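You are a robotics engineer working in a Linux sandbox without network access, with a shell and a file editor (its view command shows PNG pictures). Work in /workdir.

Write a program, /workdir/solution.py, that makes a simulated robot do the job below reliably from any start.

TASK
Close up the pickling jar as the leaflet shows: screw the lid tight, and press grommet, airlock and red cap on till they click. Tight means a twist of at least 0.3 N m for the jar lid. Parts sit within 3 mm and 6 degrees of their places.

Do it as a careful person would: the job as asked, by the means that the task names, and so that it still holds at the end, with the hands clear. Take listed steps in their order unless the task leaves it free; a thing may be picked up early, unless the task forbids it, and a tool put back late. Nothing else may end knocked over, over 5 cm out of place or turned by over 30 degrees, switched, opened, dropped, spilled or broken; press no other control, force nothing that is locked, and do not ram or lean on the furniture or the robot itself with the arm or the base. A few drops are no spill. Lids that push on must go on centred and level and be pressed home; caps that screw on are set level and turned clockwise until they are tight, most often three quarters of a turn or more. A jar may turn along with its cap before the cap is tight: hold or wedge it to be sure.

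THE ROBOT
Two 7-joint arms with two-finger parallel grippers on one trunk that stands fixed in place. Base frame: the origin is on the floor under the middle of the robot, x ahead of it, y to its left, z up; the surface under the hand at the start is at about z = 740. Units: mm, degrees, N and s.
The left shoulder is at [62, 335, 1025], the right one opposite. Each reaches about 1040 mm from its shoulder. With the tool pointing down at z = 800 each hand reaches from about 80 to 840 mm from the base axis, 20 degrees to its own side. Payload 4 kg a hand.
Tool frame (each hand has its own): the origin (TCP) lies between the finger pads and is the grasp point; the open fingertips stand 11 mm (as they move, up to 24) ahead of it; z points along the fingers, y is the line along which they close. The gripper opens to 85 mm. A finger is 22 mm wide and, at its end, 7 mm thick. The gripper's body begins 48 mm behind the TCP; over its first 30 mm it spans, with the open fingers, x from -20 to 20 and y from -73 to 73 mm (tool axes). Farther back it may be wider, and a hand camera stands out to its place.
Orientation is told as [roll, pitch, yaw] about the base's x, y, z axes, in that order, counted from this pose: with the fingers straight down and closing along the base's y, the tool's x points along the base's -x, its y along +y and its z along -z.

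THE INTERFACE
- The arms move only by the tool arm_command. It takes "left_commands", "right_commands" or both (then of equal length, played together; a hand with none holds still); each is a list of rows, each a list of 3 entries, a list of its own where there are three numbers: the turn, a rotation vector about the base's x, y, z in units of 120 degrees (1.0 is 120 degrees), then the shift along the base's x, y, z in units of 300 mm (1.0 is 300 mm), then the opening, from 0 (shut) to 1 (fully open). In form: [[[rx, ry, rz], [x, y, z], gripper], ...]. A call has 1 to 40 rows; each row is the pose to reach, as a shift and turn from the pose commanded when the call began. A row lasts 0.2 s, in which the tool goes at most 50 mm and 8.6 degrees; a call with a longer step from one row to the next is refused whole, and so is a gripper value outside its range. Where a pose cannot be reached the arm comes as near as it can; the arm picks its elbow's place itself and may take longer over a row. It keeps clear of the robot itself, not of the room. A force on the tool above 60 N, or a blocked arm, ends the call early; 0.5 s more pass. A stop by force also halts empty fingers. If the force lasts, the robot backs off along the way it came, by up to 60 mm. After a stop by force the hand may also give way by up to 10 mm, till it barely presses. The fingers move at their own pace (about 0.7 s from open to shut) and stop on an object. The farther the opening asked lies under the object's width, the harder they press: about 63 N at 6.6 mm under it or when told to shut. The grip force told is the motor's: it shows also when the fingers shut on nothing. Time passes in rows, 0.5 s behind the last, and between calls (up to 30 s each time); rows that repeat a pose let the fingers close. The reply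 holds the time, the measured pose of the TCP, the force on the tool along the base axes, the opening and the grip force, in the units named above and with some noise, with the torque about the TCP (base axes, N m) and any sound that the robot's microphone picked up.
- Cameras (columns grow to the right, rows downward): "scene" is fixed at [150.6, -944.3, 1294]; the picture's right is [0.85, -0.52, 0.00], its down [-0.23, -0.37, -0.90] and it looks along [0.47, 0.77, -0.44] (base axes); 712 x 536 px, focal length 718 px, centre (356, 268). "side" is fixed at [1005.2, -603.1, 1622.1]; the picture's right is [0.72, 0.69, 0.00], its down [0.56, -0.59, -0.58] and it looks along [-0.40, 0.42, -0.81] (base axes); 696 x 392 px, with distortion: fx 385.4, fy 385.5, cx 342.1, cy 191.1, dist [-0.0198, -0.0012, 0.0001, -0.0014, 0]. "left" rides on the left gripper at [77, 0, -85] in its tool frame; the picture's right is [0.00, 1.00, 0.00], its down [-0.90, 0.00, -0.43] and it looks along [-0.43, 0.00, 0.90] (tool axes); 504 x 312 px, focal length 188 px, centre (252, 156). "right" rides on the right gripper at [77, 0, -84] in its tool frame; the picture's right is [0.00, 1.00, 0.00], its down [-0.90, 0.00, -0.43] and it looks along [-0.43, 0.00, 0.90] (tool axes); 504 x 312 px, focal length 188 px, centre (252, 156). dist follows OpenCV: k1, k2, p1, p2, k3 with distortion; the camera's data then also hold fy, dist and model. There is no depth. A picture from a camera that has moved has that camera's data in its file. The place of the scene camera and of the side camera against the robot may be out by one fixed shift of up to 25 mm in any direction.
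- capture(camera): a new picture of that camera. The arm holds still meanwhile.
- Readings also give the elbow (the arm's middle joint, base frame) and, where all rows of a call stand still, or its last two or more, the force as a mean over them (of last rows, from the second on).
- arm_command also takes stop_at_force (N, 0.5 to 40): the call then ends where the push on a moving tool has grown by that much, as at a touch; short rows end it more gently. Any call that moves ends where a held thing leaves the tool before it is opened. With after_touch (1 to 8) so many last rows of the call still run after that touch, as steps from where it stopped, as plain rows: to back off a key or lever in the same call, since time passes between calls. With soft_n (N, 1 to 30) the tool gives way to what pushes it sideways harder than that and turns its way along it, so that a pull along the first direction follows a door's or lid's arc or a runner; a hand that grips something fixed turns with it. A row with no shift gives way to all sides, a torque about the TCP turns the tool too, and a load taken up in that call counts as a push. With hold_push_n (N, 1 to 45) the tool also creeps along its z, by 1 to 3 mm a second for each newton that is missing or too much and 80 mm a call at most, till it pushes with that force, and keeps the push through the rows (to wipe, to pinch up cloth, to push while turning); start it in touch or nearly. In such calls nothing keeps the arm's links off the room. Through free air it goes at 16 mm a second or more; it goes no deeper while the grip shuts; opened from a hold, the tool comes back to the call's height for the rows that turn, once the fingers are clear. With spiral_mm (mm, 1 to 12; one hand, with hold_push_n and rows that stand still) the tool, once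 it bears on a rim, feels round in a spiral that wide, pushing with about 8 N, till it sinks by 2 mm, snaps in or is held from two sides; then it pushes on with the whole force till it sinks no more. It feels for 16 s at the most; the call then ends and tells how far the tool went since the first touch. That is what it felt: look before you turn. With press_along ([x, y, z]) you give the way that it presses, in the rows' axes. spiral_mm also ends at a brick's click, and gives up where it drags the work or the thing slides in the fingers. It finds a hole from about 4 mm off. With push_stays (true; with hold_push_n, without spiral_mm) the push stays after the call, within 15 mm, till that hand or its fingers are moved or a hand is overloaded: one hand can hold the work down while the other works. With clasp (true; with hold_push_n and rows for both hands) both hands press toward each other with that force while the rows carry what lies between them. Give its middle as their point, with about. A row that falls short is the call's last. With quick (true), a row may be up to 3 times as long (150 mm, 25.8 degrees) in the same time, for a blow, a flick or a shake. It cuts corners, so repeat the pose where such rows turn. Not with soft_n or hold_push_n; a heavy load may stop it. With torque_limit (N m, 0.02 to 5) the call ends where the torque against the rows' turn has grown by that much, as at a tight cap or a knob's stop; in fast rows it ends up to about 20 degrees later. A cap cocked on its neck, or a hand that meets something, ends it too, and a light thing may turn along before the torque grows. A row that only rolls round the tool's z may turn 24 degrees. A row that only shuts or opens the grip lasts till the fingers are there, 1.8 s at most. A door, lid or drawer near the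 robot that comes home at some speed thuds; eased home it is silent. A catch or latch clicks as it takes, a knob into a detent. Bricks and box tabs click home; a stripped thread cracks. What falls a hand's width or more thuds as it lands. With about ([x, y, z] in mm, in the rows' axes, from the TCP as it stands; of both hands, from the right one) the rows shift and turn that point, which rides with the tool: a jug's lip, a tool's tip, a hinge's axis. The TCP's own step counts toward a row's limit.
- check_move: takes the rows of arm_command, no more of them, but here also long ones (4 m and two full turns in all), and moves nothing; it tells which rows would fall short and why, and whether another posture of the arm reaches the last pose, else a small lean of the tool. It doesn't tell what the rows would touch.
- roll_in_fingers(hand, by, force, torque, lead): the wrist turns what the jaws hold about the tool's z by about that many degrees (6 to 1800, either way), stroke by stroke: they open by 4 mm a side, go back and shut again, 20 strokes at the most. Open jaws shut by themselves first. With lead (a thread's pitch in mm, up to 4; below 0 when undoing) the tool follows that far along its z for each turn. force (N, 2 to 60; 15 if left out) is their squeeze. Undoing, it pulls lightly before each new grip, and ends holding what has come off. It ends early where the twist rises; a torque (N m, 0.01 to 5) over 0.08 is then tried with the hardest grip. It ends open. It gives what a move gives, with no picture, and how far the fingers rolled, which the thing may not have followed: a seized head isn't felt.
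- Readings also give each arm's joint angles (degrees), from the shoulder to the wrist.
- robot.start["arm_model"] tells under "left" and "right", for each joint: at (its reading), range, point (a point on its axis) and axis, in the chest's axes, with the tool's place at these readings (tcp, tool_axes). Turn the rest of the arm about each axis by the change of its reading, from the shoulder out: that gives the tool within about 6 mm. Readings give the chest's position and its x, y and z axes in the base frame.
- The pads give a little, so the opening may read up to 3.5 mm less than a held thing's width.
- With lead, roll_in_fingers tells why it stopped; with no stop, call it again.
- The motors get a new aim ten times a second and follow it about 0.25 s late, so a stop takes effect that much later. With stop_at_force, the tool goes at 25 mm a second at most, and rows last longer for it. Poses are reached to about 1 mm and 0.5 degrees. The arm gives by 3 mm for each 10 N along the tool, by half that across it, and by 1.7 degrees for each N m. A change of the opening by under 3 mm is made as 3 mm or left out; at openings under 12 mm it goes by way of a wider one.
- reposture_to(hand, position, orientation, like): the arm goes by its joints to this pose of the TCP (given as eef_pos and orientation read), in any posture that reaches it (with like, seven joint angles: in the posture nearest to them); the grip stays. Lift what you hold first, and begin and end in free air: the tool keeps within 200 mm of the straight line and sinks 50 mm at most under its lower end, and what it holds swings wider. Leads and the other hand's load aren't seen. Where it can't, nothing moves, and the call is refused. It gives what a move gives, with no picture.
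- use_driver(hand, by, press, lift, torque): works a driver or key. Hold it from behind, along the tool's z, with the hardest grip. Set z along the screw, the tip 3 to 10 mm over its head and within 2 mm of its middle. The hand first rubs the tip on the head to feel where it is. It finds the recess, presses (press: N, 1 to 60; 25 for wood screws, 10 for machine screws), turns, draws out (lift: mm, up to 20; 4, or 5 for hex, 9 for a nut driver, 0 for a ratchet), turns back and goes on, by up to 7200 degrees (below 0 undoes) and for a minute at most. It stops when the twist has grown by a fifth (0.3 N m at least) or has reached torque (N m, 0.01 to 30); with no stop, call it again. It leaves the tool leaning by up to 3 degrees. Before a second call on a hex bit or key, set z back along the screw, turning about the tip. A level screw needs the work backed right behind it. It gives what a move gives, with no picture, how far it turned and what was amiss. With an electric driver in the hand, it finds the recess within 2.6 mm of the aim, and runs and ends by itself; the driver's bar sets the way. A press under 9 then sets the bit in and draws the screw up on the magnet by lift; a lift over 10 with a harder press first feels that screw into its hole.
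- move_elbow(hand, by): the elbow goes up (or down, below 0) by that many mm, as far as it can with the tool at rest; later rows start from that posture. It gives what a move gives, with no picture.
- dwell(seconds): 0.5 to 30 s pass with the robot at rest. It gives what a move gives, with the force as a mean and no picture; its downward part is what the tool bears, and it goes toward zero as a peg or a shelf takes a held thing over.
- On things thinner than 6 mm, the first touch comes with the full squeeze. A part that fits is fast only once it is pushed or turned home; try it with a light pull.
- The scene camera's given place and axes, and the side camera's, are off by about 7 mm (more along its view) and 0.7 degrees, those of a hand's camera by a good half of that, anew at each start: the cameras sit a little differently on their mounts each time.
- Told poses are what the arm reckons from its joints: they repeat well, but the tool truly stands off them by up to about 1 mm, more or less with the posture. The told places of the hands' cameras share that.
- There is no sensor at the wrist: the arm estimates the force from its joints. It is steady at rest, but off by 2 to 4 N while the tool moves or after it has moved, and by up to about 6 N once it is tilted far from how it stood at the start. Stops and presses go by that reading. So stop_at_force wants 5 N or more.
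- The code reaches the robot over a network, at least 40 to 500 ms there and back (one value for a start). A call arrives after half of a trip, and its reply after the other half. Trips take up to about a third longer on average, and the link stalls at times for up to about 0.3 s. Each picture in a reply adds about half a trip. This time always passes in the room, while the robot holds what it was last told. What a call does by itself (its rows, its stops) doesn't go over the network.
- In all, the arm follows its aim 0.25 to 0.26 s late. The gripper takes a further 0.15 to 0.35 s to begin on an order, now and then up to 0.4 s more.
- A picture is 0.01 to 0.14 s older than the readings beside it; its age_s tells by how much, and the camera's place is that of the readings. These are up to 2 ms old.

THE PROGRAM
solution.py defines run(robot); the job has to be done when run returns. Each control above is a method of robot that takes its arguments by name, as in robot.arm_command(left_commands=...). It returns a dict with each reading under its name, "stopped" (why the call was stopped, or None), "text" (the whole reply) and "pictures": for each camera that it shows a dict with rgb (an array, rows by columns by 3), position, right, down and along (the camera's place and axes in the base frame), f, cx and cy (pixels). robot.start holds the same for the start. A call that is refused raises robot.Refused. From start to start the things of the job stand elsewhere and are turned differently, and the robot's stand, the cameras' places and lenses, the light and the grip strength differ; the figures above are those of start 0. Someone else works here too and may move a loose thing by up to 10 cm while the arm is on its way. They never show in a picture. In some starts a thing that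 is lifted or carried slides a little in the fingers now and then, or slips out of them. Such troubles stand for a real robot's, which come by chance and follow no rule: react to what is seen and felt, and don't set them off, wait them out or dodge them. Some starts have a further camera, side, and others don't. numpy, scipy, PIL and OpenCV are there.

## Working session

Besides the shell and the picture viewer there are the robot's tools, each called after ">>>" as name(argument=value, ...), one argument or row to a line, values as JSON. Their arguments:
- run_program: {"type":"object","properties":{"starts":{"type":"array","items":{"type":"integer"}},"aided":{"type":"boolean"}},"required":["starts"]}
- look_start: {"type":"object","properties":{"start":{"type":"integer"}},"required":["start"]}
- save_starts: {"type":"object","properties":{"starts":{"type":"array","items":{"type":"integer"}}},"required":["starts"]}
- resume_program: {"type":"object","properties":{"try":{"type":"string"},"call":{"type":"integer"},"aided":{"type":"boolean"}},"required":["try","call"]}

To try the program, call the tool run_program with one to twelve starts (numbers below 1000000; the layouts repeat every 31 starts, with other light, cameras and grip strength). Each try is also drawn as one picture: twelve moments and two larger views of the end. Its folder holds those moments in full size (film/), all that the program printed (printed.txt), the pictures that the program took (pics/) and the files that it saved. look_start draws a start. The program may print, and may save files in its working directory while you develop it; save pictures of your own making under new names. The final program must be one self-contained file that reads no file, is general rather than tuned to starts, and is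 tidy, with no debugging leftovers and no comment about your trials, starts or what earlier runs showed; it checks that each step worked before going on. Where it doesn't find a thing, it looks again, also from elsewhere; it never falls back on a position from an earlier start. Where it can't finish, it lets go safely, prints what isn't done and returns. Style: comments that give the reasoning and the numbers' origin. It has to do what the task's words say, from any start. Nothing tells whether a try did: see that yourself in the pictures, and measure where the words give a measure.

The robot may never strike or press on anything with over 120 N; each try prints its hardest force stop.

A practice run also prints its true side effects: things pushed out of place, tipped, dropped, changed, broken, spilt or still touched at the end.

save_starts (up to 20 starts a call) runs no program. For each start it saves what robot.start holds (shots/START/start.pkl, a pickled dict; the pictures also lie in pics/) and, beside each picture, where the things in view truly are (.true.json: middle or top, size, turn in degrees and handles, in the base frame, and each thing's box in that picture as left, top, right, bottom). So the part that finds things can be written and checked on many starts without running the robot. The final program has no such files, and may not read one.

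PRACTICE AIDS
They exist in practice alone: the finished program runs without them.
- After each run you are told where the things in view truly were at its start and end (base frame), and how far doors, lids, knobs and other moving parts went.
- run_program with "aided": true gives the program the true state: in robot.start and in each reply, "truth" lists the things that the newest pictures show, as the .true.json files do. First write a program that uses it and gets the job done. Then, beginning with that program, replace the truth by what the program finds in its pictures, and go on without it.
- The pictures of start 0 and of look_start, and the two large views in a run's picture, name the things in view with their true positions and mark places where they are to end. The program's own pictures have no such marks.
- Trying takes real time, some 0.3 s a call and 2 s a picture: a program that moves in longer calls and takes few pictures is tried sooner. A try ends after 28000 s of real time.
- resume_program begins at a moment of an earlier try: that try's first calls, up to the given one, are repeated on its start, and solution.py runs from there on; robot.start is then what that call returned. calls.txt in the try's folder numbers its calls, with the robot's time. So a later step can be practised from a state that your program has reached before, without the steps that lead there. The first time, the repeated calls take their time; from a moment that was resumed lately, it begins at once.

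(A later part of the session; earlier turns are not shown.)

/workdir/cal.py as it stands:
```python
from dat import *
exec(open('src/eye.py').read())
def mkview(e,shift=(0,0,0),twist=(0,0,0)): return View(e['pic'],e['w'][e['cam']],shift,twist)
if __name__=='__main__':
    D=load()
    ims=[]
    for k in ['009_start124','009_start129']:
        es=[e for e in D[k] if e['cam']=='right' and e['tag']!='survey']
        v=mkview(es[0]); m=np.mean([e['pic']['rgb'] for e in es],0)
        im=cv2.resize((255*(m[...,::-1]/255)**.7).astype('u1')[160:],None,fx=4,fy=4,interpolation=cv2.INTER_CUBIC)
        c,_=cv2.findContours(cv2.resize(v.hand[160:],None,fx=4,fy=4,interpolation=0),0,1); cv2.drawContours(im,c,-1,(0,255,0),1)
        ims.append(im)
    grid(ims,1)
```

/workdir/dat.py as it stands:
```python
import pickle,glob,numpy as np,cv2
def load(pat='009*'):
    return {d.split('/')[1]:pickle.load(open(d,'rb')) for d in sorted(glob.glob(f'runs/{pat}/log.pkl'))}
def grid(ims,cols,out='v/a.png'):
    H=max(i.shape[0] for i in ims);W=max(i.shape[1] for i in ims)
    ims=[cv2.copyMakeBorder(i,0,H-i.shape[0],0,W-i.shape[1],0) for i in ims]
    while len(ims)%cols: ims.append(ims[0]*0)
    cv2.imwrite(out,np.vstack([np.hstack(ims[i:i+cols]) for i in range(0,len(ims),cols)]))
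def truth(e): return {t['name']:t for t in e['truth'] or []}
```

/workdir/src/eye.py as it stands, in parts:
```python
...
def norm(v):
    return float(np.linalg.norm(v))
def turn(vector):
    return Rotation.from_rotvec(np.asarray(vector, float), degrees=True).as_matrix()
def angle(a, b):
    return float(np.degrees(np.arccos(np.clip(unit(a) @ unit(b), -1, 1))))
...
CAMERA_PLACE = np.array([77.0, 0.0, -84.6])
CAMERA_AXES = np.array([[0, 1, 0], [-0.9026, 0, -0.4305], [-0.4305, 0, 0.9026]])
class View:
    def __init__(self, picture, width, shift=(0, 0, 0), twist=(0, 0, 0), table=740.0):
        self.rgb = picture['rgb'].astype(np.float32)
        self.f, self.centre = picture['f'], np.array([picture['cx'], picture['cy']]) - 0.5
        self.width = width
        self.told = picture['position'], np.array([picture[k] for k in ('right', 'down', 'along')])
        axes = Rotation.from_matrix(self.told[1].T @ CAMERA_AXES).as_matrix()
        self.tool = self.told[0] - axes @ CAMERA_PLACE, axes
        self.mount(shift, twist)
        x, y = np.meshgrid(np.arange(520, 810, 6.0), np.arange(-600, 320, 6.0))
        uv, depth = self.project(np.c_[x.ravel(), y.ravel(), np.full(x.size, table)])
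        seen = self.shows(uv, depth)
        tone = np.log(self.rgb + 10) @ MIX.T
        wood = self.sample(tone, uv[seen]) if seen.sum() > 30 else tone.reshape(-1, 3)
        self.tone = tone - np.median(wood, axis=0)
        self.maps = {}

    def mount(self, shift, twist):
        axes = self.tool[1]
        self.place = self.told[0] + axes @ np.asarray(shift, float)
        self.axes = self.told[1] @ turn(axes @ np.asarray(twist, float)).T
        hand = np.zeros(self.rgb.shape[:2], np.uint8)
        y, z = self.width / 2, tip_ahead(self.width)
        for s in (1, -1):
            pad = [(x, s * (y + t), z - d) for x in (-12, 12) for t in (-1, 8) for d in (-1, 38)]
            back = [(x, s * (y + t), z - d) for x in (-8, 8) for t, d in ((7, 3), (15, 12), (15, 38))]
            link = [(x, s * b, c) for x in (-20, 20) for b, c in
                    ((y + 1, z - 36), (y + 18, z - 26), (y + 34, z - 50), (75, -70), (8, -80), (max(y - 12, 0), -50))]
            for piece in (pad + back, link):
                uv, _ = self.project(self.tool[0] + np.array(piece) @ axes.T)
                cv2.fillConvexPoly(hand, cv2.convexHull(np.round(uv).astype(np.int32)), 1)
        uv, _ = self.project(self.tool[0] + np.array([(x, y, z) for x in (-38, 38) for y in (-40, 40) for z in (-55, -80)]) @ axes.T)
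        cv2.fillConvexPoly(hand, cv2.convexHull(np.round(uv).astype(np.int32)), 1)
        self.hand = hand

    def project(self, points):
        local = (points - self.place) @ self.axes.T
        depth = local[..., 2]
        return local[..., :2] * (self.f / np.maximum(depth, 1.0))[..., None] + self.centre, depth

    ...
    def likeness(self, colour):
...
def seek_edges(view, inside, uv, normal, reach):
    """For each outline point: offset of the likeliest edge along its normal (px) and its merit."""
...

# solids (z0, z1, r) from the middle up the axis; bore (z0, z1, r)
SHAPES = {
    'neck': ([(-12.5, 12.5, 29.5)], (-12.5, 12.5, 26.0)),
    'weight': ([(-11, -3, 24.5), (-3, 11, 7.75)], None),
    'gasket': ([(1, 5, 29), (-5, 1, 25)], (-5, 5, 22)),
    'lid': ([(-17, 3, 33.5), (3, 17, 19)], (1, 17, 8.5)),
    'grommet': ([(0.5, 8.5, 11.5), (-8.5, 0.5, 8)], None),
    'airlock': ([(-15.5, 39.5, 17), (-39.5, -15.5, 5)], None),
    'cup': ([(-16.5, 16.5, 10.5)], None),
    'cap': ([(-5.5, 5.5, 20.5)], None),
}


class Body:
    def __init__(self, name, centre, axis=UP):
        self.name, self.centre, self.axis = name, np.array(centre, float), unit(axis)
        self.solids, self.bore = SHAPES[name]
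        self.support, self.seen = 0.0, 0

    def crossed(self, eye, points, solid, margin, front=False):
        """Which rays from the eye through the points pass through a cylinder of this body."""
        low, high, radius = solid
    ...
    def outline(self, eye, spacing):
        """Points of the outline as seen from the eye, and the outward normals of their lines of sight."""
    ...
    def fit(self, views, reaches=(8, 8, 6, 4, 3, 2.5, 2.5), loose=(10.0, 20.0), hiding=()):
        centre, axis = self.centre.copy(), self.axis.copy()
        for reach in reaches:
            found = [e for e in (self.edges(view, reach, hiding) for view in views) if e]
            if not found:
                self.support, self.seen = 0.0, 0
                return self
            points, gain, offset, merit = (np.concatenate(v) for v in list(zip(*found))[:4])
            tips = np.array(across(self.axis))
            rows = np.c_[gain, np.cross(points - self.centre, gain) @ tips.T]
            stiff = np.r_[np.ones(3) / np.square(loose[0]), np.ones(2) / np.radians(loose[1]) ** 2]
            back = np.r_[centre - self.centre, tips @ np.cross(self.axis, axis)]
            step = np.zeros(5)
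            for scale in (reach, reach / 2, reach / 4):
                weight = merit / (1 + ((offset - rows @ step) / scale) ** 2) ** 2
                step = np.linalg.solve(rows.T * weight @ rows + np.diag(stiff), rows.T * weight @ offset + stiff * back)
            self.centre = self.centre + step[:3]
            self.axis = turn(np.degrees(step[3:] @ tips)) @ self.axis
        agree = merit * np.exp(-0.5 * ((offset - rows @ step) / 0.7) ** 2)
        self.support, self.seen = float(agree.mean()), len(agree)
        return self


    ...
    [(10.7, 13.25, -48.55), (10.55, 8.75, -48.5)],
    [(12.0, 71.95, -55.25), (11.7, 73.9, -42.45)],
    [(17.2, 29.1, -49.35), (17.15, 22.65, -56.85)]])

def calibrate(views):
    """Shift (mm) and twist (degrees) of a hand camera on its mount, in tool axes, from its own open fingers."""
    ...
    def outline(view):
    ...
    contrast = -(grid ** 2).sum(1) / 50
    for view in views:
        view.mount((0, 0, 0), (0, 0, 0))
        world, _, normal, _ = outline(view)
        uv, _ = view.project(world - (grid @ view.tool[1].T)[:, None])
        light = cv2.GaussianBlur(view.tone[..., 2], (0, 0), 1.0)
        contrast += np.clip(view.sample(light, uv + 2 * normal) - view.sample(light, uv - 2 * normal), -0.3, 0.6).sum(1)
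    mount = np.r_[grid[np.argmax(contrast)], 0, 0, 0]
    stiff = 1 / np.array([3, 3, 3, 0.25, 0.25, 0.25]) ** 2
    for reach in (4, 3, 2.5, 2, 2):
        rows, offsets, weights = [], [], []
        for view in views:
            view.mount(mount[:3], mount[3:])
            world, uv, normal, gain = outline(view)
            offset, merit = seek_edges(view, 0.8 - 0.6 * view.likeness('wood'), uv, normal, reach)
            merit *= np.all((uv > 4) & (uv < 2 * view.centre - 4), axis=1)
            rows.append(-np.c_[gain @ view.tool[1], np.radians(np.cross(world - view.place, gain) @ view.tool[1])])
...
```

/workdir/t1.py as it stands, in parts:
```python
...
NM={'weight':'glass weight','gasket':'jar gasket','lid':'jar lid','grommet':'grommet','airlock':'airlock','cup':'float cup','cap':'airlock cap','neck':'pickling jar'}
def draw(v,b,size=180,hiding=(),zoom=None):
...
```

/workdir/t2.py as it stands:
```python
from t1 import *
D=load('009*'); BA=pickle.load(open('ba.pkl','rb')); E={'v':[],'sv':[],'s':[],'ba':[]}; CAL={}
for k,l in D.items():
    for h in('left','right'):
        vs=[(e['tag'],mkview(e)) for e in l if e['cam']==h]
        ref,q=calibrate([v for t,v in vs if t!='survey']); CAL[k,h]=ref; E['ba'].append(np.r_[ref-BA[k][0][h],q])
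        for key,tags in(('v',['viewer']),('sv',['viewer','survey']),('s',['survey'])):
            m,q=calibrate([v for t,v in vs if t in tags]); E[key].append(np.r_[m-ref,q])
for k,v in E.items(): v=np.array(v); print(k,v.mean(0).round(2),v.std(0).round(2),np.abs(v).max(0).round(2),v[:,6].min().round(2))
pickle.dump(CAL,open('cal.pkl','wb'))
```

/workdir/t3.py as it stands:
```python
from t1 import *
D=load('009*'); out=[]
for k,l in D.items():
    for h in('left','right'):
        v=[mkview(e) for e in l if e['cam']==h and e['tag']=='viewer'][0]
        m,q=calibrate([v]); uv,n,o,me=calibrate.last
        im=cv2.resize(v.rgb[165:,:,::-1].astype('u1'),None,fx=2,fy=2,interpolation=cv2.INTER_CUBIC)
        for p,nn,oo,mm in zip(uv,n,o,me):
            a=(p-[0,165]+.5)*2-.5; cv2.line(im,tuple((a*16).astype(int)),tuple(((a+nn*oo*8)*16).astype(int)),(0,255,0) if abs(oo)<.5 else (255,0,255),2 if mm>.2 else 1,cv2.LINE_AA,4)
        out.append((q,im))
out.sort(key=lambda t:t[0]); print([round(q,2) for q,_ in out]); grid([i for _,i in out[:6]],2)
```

View /workdir/v/a.png

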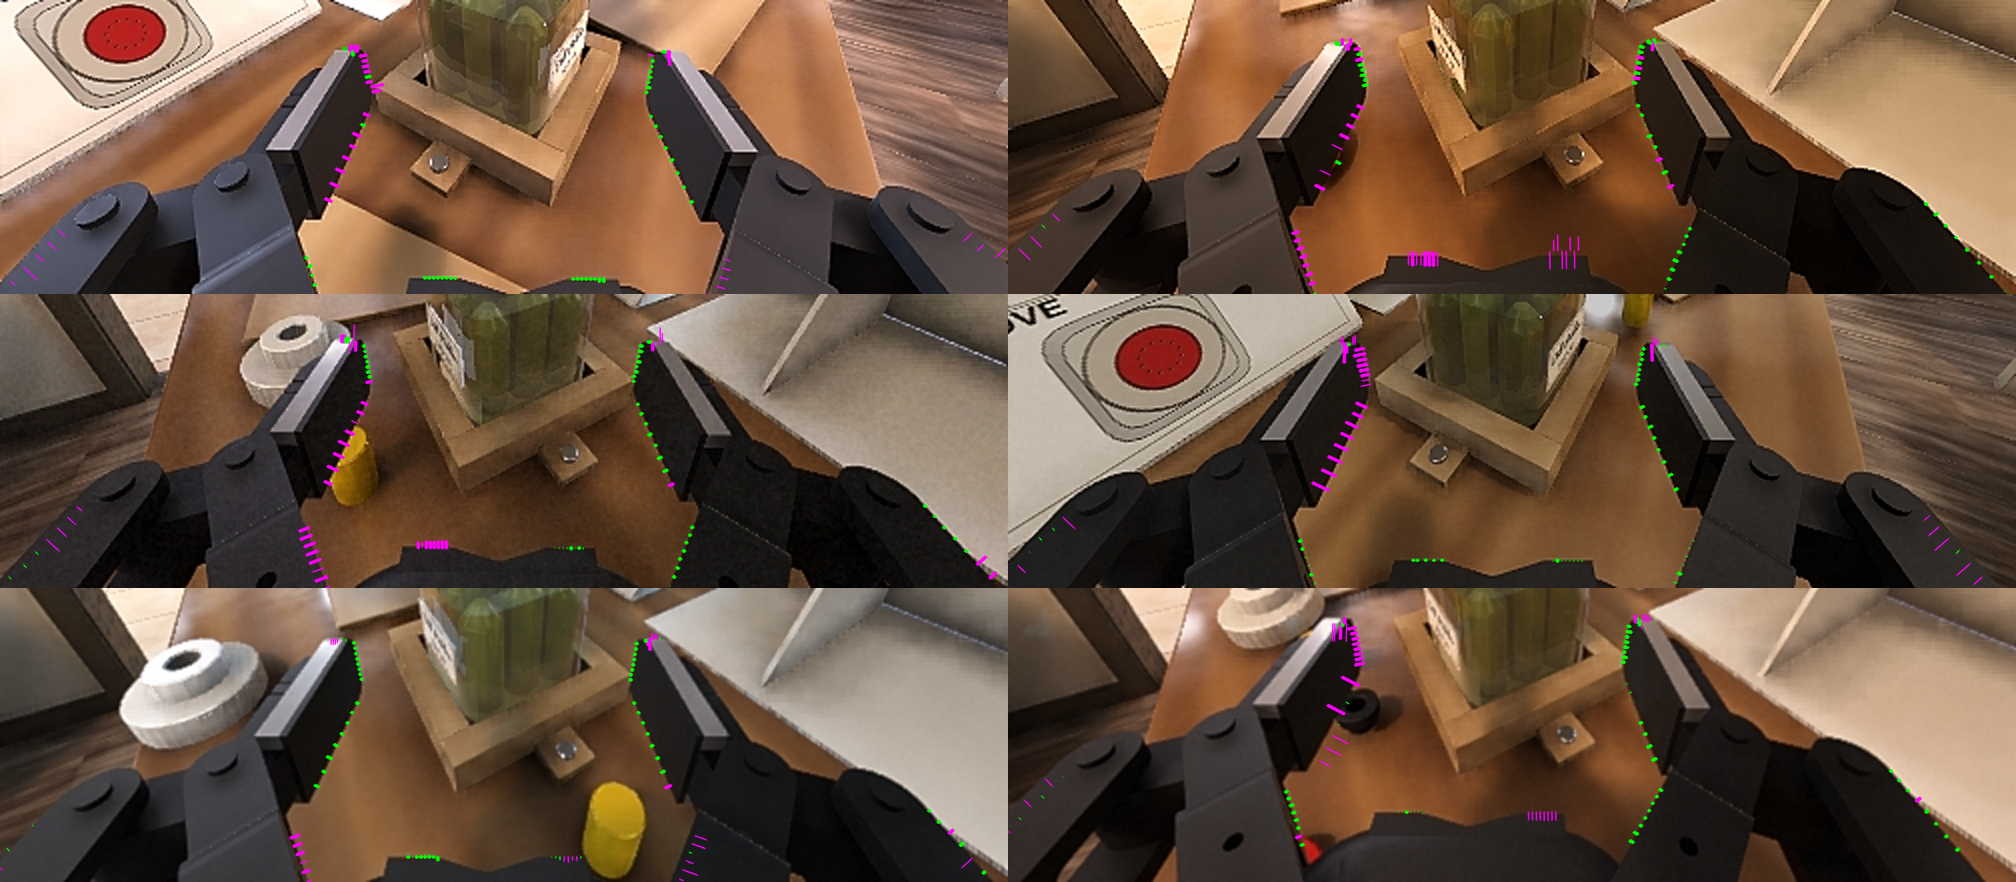

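```bash
cd /workdir; python - <<'E'
s=open('src/eye.py').read()
s=s.replace("    [(12.0, 71.95, -55.25), (11.7, 73.9, -42.45)],\n","")
s=s.replace("# solids (z0","""def settle(rows, offset, merit, spread, back, reach):
    \"\"\"Least-squares step that lays an outline on its edges, heeding strays less and less.\"\"\"
    stiff = 1 / np.square(spread)
    step = np.zeros(len(stiff))
    for scale in reach * np.array([2, 1, 0.5, 0.35]):
        weight = merit / (1 + ((offset - rows @ step) / scale) ** 2) ** 2
        step = np.linalg.solve(rows.T * weight @ rows + np.diag(stiff), rows.T * weight @ offset + stiff * back)
    return step, offset - rows @ step


# solids (z0""")
a=s.index("            stiff = np.r_[np.ones(3)"); b=s.index("            self.centre = self.centre + step")
s=s[:a]+"""            spread = np.r_[np.ones(3) * loose[0], np.ones(2) * np.radians(loose[1])]
            back = np.r_[centre - self.centre, tips @ np.cross(self.axis, axis)]
            step, left = settle(rows, offset, merit, spread, back, reach)
"""+s[b:]
s=s.replace("((offset - rows @ step) / 0.7)","(left / 0.7)")
a=s.index("    stiff = 1 / np.array([3, 3, 3"); 
s=s[:a]+"""    for reach in (5, 4, 3, 2, 2):
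        found = []
        for view in views:
            view.mount(mount[:3], mount[3:])
            world, uv, normal, gain = outline(view)
            offset, merit = seek_edges(view, 0.8 - 0.6 * view.likeness('wood'), uv, normal, reach)
            rows = -np.c_[gain @ view.tool[1], np.radians(np.cross(world - view.place, gain) @ view.tool[1])]
            found.append((rows, offset, merit * (uv[:, 1] < len(view.rgb) - 5)))
        rows, offset, merit = (np.concatenate(v) for v in zip(*found))
        step, left = settle(rows, offset, merit, np.array([3, 3, 3, 0.25, 0.25, 0.25]) / 0.3, -mount, reach)
        mount += step
    calibrate.last=(uv,normal,offset,merit)
    return mount, float(np.mean(np.abs(left) < 0.5))
"""
open('src/eye.py','w').write(s)
E
python t2.py; python t3.py
```

```text
v [ 0.2  -0.09  0.02 -0.04 -0.1  -0.02  0.86] [0.3  0.44 0.3  0.17 0.2  0.13 0.12] [0.89 1.51 1.12 0.66 0.77 0.31 0.99] 0.44
sv [ 0.22 -0.33  0.06 -0.09 -0.13 -0.08  0.79] [1.26 0.81 1.89 0.27 0.83 0.18 0.16] [3.65 2.66 6.36 0.88 2.23 0.52 0.94] 0.45
s [ 0.52 -0.28  0.23 -0.27 -0.16  0.02  0.71] [2.5  1.52 2.82 0.53 0.99 0.44 0.2 ] [8.49 4.59 6.05 1.89 2.66 1.43 0.94] 0.23
ba [-0.19  0.06  0.09 -0.01  0.01  0.01  0.92] [0.88 0.72 0.59 0.09 0.23 0.13 0.06] [2.06 1.78 1.8  0.37 0.94 0.43 0.98] 0.67
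[0.44, 0.69, 0.69, 0.78, 0.78, 0.79, 0.85, 0.85, 0.88, 0.89, 0.9, 0.9, 0.91, 0.91, 0.93, 0.94, 0.94, 0.95, 0.95, 0.95, 0.95, 0.95, 0.96, 0.99]
```

```bash
cd /workdir; python - <<'E'
s=open('src/eye.py').read()
a=s.index("SHAPES = {"); b=s.index("class Body")
s=s[:a]+"""SHAPES = {
    'neck': ([(-11.5, 11.5, 29.1)], (-11.5, 11.5, 26.3)),
    'weight': ([(-11, -3.3, 24.1), (-3.3, 11, 7.5)], None),
    'gasket': ([(2, 5, 29.1), (-5, 2, 24)], (-5, 5, 21.1)),
    'lid': ([(-17, 1.3, 33.4), (1.3, 17, 18.5)], (0.2, 17, 8.6)),
    'grommet': ([(1.4, 8.5, 11.3), (-8.5, 1.4, 7)], None),
    'airlock': ([(-15.2, 39.5, 16.2), (-39.5, -15.2, 4.2)], None),
    'cup': ([(-16.4, 16.4, 10.3)], None),
    'cap': ([(-5.5, 5.5, 19.9)], None),
}


"""+s[b:]
open('src/eye.py','w').write(s)
E
cat > t4.py <<'E'
from t1 import *
np.set_printoptions(suppress=True,linewidth=200)
D=load('009*'); BA=pickle.load(open('ba.pkl','rb'))
for mode in('ba','all','viewer'):
  E={n:[] for n in NM}
  for k,l in D.items():
    C={h:BA[k][0][h] if mode=='ba' else calibrate([mkview(e) for e in l if e['cam']==h and (e['tag']=='viewer' if mode=='viewer' else e['tag']!='survey')])[0] for h in('left','right')}
    for n,N in NM.items():
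        es=[e for e in l if e['tag'].endswith(N)] if n!='neck' else [l[1],l[2],l[-1]]
        if not es: continue
        t=truth(es[-1])[N]; c=np.array(t['centre'])
        if n=='neck': c[2]=843.5
        vs=[mkview(e,C[e['cam']][:3],C[e['cam']][3:]) for e in es]
        b=Body(n,*BA[k][1][n]).fit(vs)
        E[n].append(np.r_[b.centre-c,angle(b.axis,BA[k][1][n][1]),b.support])
  print(mode)
  for n,v in E.items(): v=np.array(v); print('  ',n.ljust(8),v.mean(0).round(2),v.std(0).round(2))
E
python t4.py
```

```text
ba
   weight   [-0.1  -0.1   1.14  4.13  0.75] [0.5  0.74 0.43 2.73 0.04]
   gasket   [0.12 0.   0.23 1.28 0.63] [0.28 0.35 0.43 0.47 0.03]
   lid      [-0.08  0.05  0.16  0.53  0.75] [0.17 0.33 0.24 0.3  0.03]
   grommet  [ 0.06 -0.07 -0.32  1.61  0.77] [0.18 0.24 0.36 0.97 0.03]
   airlock  [-0.24 -0.03 -0.84  1.75  0.48] [0.67 0.44 0.99 2.03 0.12]
   cup      [-0.26  0.07 -0.09  0.94  0.7 ] [0.53 0.29 0.43 0.49 0.05]
   cap      [-0.02 -0.15 -0.36  1.94  0.75] [0.41 0.34 0.52 1.01 0.05]
   neck     [ 0.35  0.03 -0.51  1.79  0.4 ] [0.18 0.78 0.54 2.2  0.07]
all
   weight   [-0.08 -0.02  1.51  4.57  0.74] [0.58 0.95 0.49 2.72 0.05]
   gasket   [0.18 0.24 0.5  1.43 0.62] [0.65 0.49 0.57 0.83 0.04]
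   lid      [-0.12 -0.    0.01  0.69  0.74] [0.32 0.75 0.72 0.46 0.03]
   grommet  [-0.22 -0.34 -0.64  1.57  0.76] [0.88 0.75 0.44 0.84 0.04]
   airlock  [-0.4  -0.35 -1.01  1.26  0.48] [0.81 0.86 0.82 0.94 0.12]
   cup      [-0.39 -0.29 -0.49  1.04  0.7 ] [1.19 0.68 0.51 0.72 0.05]
   cap      [-0.31 -0.45 -0.87  1.98  0.74] [0.92 0.89 0.53 1.14 0.04]
   neck     [ 0.17 -0.28 -0.9   1.94  0.38] [0.63 1.01 1.14 2.18 0.07]
viewer
   weight   [-0.2   0.04  1.35  4.83  0.74] [0.59 0.96 0.53 2.78 0.05]
   gasket   [-0.01  0.4   0.47  1.28  0.62] [0.74 0.57 0.43 0.52 0.04]
   lid      [-0.22  0.13 -0.04  0.73  0.74] [0.37 0.84 0.64 0.39 0.03]
   grommet  [-0.22 -0.52 -0.76  2.11  0.76] [1.06 0.78 0.57 1.   0.05]
   airlock  [-0.33 -0.54 -0.87  1.42  0.48] [0.91 0.9  1.07 1.19 0.12]
   cup      [-0.34 -0.51 -0.48  0.9   0.7 ] [1.33 0.76 0.87 0.63 0.05]
   cap      [-0.35 -0.61 -1.02  2.19  0.73] [1.09 0.95 0.54 1.32 0.06]
   neck     [ 0.08 -0.4  -1.3   1.93  0.38] [0.85 1.1  0.99 2.08 0.06]
```

```bash
cd /workdir; cat > t5.py <<'E'
from t1 import *
np.set_printoptions(suppress=True,linewidth=200)
D=load('009*'); BA=pickle.load(open('ba.pkl','rb'))
R=[]
for k,l in D.items():
    C={h:calibrate([mkview(e) for e in l if e['cam']==h and e['tag']!='survey'])[0] for h in('left','right')}
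    for n,N in NM.items():
        es=[e for e in l if e['tag'].endswith(N)]
        if not es or n in('neck','airlock','weight'): continue
        t=truth(es[-1])[N]; c=np.array(t['centre'])
        vs=[mkview(e,C[e['cam']][:3],C[e['cam']][3:]) for e in es]
        b=Body(n,*BA[k][1][n]).fit(vs); e=es[-1]
        R.append(np.r_[b.centre-c,vs[-1].tool[0]-e[e['cam']][0]])
        if k[-1] in '456': print(k,e['cam'],n,R[-1].round(1))
R=np.array(R); print(R[:,:3].std(0),(R[:,:3]-R[:,3:]).std(0),R[:,3:].std(0)); print(np.corrcoef(R.T)[:3,3:].round(2))
E
python t5.py
```

```text
009_start124 left gasket [-0.1 -0.3  0.1 -0.   0.4  0.3]
009_start124 left lid [-0.2  0.3 -0.1  0.3 -0.3 -0.1]
009_start124 right grommet [ 0.1 -1.2 -1.1 -0.2 -0.6 -0.7]
009_start124 right cup [ 0.3 -0.6 -1.1  0.7 -0.7 -0.4]
009_start124 right cap [-0.2 -1.4 -1.3  0.4 -0.7 -0.1]
009_start125 right gasket [-0.9  0.4 -0.1 -1.9  0.2 -0.5]
009_start125 left lid [-0.6  0.6 -0.2  0.   1.1 -0.7]
009_start125 right grommet [-0.9  0.4 -0.7 -1.   1.1 -0.1]
009_start125 right cup [-1.7  0.4 -0.8 -0.9  0.7 -0.4]
009_start125 right cap [-0.8  0.3 -0.9 -1.4  1.  -0.4]
009_start126 left gasket [ 0.  -0.8  0.9 -0.8  0.4 -0.2]
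009_start126 left lid [-0.6 -0.9  0.3 -0.2 -0.2 -0.1]
009_start126 right grommet [-1.1 -0.9 -0.4 -0.8 -1.5 -0.2]
009_start126 right cup [-1.1 -0.5 -0.2 -0.8 -1.2 -0.4]
009_start126 right cap [-1.8 -0.8 -1.3 -1.1 -1.7 -0.6]
009_start134 left gasket [ 0.7  0.2  1.   0.   0.5 -0. ]
009_start134 right lid [-0.2 -1.6 -2.   0.6  0.2 -0.5]
009_start134 right grommet [-0.3 -1.4 -1.5  0.5  0.6 -0.4]
009_start134 right cup [-0.8 -0.8 -0.3  0.9  0.4  0.1]
009_start134 right cap [-1.3 -0.8 -2.   1.1  0.2 -0.3]
009_start135 left gasket [ 0.8 -0.1  0.1  0.7 -0.4 -0.3]
009_start135 left lid [0.2 0.5 0.4 0.1 0.  0.2]
009_start135 right grommet [ 0.2 -1.  -0.8  0.5 -0.9  0.1]
009_start135 right cup [ 0.3 -1.2 -0.2  0.3 -1.  -0.4]
009_start135 right cap [ 0.5 -1.6  0.2  0.3 -1.1 -0.3]
[0.86459523 0.76711662 0.74813971] [0.78164378 0.60266484 0.72359462] [0.66981818 0.72153096 0.30098315]
[[ 0.51  0.35  0.08]
 [-0.07  0.67  0.11]
 [-0.19  0.16  0.28]]
```

```bash
cd /workdir; python - <<'E'
s=open('src/eye.py').read()
s=s.replace("""    def __init__(self, picture, width, shift=(0, 0, 0), twist=(0, 0, 0), table=740.0):""","""    def __init__(self, picture, tool, width, shift=(0, 0, 0), twist=(0, 0, 0), table=740.0):""")
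s=s.replace("""        self.width = width
        self.told = picture['position'], np.array([picture[k] for k in ('right', 'down', 'along')])
        axes = Rotation.from_matrix(self.told[1].T @ CAMERA_AXES).as_matrix()
        self.tool = self.told[0] - axes @ CAMERA_PLACE, axes
""","""        self.tool, self.width = tool, width
""")
s=s.replace("""        self.place = self.told[0] + axes @ np.asarray(shift, float)
        self.axes = self.told[1] @ turn(axes @ np.asarray(twist, float)).T
""","""        self.place = self.tool[0] + axes @ (CAMERA_PLACE + shift)
        self.axes = CAMERA_AXES @ (axes @ turn(twist)).T
""")
open('src/eye.py','w').write(s)
s=open('cal.py').read().replace("View(e['pic'],","View(e['pic'],e[e['cam']],"); open('cal.py','w').write(s)
E
cat > t6.py <<'E'
from t1 import *
np.set_printoptions(suppress=True,linewidth=200)
D=load('009*'); E=[]
for k,l in D.items():
    for h in('left','right'):
        vs=[mkview(e) for e in l if e['cam']==h and e['tag']!='survey']
        ref,q=calibrate(vs); r=[]
        for v in vs:
            m,q1=calibrate([v]); d=m-ref
            r.append(np.r_[np.concatenate([d[:3]+np.radians(np.cross(d[3:],np.array([0,0,z])-CAMERA_PLACE)) for z in(20,100)]),q1])
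        r=np.array(r); E.append(r); print(k[-3:],h[0],round(q,2),ref.round(2),r.std(0).round(2)[:6],r[:,6].min().round(2)) if h=='right' else 0
E=np.vstack(E)
for lo,hi in((0,.7),(.7,.85),(.85,1.1)):
    s=E[(E[:,6]>=lo)&(E[:,6]<hi)]; print(lo,len(s),s.std(0).round(2),np.abs(s).max(0).round(2))
E
python t6.py
```

```text
124 r 0.93 [-2.35 -1.63  2.21  0.03  0.18 -0.03] [0.03 0.02 0.03 0.05 0.05 0.03] 0.9
125 r 0.97 [-2.36 -0.02 -2.91  0.23 -0.11  0.25] [0.05 0.03 0.05 0.12 0.08 0.05] 0.94
126 r 0.93 [ 1.31  3.64 -0.06  0.27  0.23  0.21] [0.09 0.03 0.14 0.07 0.16 0.14] 0.85
127 r 0.96 [-1.68  0.72  0.36  0.28  0.27 -0.27] [0.95 0.57 1.01 0.98 0.75 1.01] 0.51
128 r 0.91 [-3.36  3.91  2.31 -0.01 -0.19  0.12] [0.21 0.11 0.35 0.21 0.1  0.35] 0.65
129 r 0.94 [ 3.24 -1.13 -1.07 -0.16 -0.04  0.18] [0.06 0.08 1.2  0.13 0.16 1.2 ] 0.49
130 r 0.96 [ 2.6   3.02 -7.61  0.09 -0.3   0.58] [0.12 0.45 1.19 0.23 0.63 1.19] 0.45
131 r 0.95 [-2.79 -0.05  1.12 -0.12 -0.07 -0.11] [0.04 0.03 0.02 0.1  0.08 0.02] 0.9
132 r 0.9 [-2.14  2.67  2.54  0.08  0.49  0.04] [0.15 0.07 0.19 0.18 0.24 0.19] 0.55
133 r 0.93 [-4.63  6.96 -1.37  0.4  -0.28 -0.24] [0.26 0.08 0.43 0.12 0.34 0.43] 0.44
134 r 0.94 [ 4.14 -0.53 -1.72  0.39  0.05 -0.06] [0.06 0.05 0.03 0.13 0.11 0.03] 0.89
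135 r 0.94 [ 1.22  1.63  0.34  0.13 -0.5   0.46] [0.1  0.03 0.05 0.17 0.09 0.05] 0.86
0 17 [0.81 0.65 1.82 0.96 1.13 1.82 0.09] [3.   1.38 3.63 2.58 2.91 3.63 0.69]
0.7 7 [0.22 0.02 0.12 0.6  0.14 0.12 0.03] [0.42 0.05 0.23 1.52 0.32 0.23 0.84]
0.85 180 [0.1  0.03 0.08 0.3  0.11 0.08 0.04] [0.52 0.14 0.35 1.72 0.46 0.35 1.  ]
```

```bash
cd /workdir
python ba.py | tail -14 | head -9; python fing2.py | tail -3 | head -2; python t4.py | tail -18 | head -9
```

```text
0 0.561; 1 0.376; 2 0.332; 3 0.301; 4 0.289; 5 0.286; 6 0.286; 7 0.284; 
neck [[-11.4, 11.4, 29.1]] [-11.4, 11.4, 26.4]
weight [[-10.9, -3.4, 24.1], [-3.4, 11.0, 6.0]] None
gasket [[3.4, 5.0, 29.1], [-5.0, 3.4, 23.6]] [-5.0, 5.0, 21.1]
lid [[-17.0, 1.4, 33.4], [1.4, 17.0, 18.0]] [6.6, 17.0, 8.7]
grommet [[1.3, 8.4, 11.3], [-8.5, 1.3, 6.9]] None
airlock [[-15.1, 39.5, 16.1], [-39.5, -15.1, 4.1]] None
cup [[-16.3, 16.4, 10.3]] None
cap [[-5.5, 5.4, 19.9]] None
[[[7.0, 42.65, 10.99], [-7.0, 42.61, 11.0]], [[-10.96, 42.62, 5.0], [-10.97, 42.59, -22.0]], [[8.83, 47.68, 10.33], [9.71, 43.68, 9.02]], [[11.11, 13.39, -48.95], [10.91, 8.9, -48.84]], [[12.29, 71.59, -54.7], [12.2, 73.3, -41.88]], [[16.45, 29.46, -48.94], [16.91, 23.04, -56.46]]]
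[-0.02  0.11 -0.01  0.04 -0.    0.02] [0.61 0.34 0.51 0.08 0.12 0.08] [-0.05  0.01  0.06  0.06  0.22  0.03  0.16 -0.03  0.13 -0.06 -0.06  0.05
all
   weight   [-0.12 -0.13  1.36  5.5   0.74] [0.62 0.94 0.59 2.7  0.04]
   gasket   [0.28 0.02 0.09 1.37 0.6 ] [0.55 0.47 0.42 0.88 0.05]
   lid      [-0.11 -0.14 -0.01  0.75  0.73] [0.56 0.65 0.82 0.43 0.02]
   grommet  [-0.09 -0.16 -0.75  2.19  0.76] [0.56 0.63 0.55 0.9  0.04]
   airlock  [-0.43  0.02 -0.89  1.58  0.47] [1.27 0.67 0.84 1.64 0.13]
   cup      [-0.34 -0.   -0.36  0.79  0.7 ] [0.88 0.54 0.57 0.32 0.04]
   cap      [-0.25 -0.22 -1.03  2.02  0.73] [0.88 0.49 0.48 1.17 0.05]
   neck     [ 0.11  0.14 -1.14  1.86  0.38] [0.45 0.84 0.94 2.21 0.06]
```

```bash
cd /workdir; cat > t7.py <<'E'
from t1 import *
ims=[]
for k,l in {**load('005*'),**load('006*'),**load('007_start2')}.items():
    for i,e in enumerate(l):
        for n,N in NM.items():
            if n=='neck' or N not in truth(e): continue
            c=np.array(truth(e)[N]['centre']); v=mkview(e); uv,z=v.project(c)
            d=c-v.place
            if c[2]>800 and z>20 and norm(d)<190 and abs(angle(d,UP)-90)<35 and 30<uv[0]<470 and 20<uv[1]<290 and norm(c[:2]-[700,-100])>(0 if n in('weight',) else 5) and norm(c[:2]-[700,-200])>(0 if n in('weight',) else 5):
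                s=int(max(truth(e)[N]['size'])*1.4*v.f/z)
                im=cv2.resize(cv2.getRectSubPix(e['pic']['rgb'][...,::-1].copy(),(s,s),tuple(map(float,uv))),(300,300),interpolation=cv2.INTER_CUBIC)
                cv2.putText(im,f"{k[:3]} {i} {n} {v.f/z:.2f}",(3,14),0,.5,(0,255,255)); ims.append(im)
print(len(ims)); grid(ims[:24],6)
E
python t7.py
```

```text
9
```

View /workdir/v/a.png

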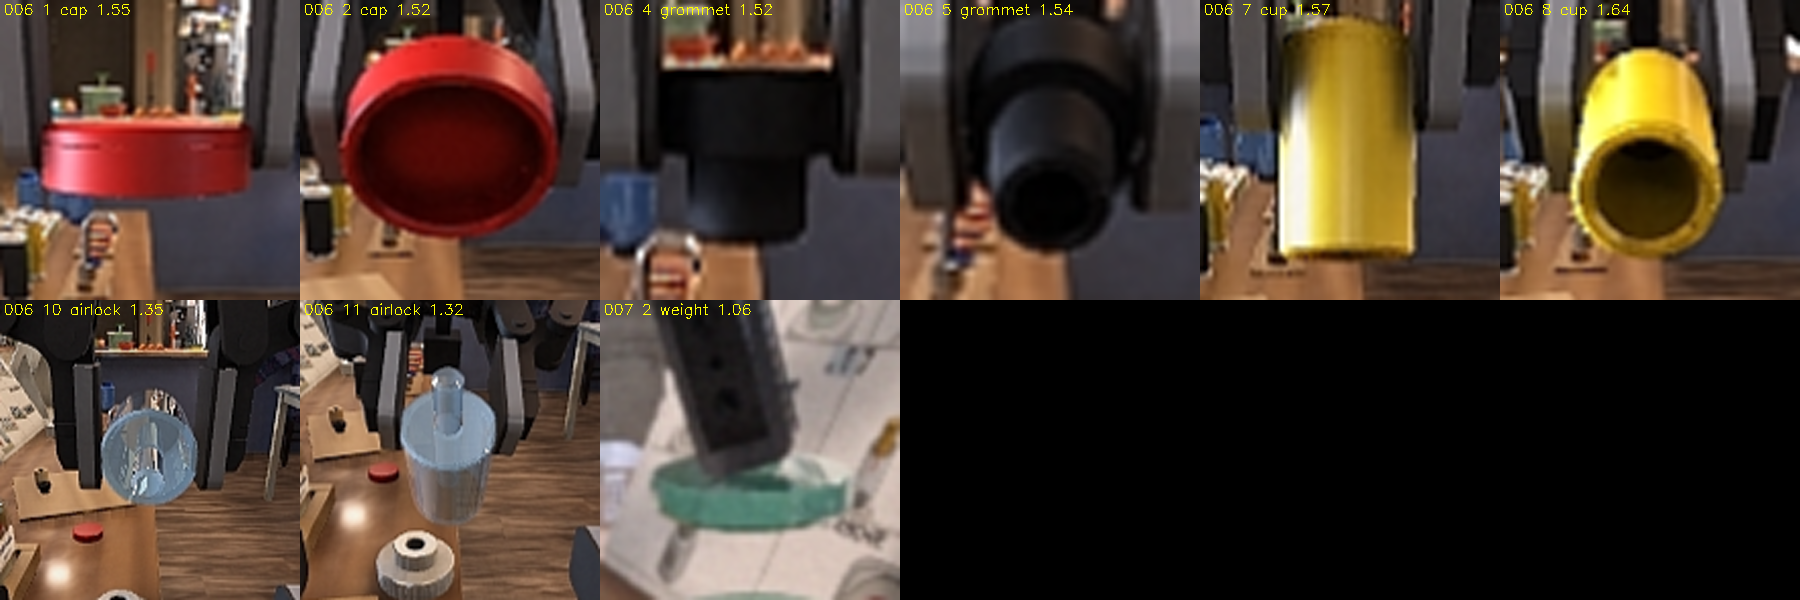

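```bash
cd /workdir; cat > t8.py <<'E'
from t1 import *
D=load('009*'); BA=pickle.load(open('ba.pkl','rb')); ims=[]
for n in('weight','airlock'):
  for k in list(D)[2:8]:
    l=D[k]; e=[e for e in l if e['tag']=='lateral '+NM[n]][0]; C=BA[k][0][e['cam']]; v=mkview(e,C[:3],C[3:]); b=Body(n,*BA[k][1][n])
    ims.append(draw(v,b,320))
for n in('gasket','lid'):
  for k in list(D)[2:8]:
    l=D[k]; e=[e for e in l if e['tag']=='lateral '+NM[n]][0]; C=BA[k][0][e['cam']]; v=mkview(e,C[:3],C[3:]); b=Body(n,*BA[k][1][n])
    ims.append(draw(v,b,320))
grid(ims,6)
E
python t8.py
```

```text
(no output)
```

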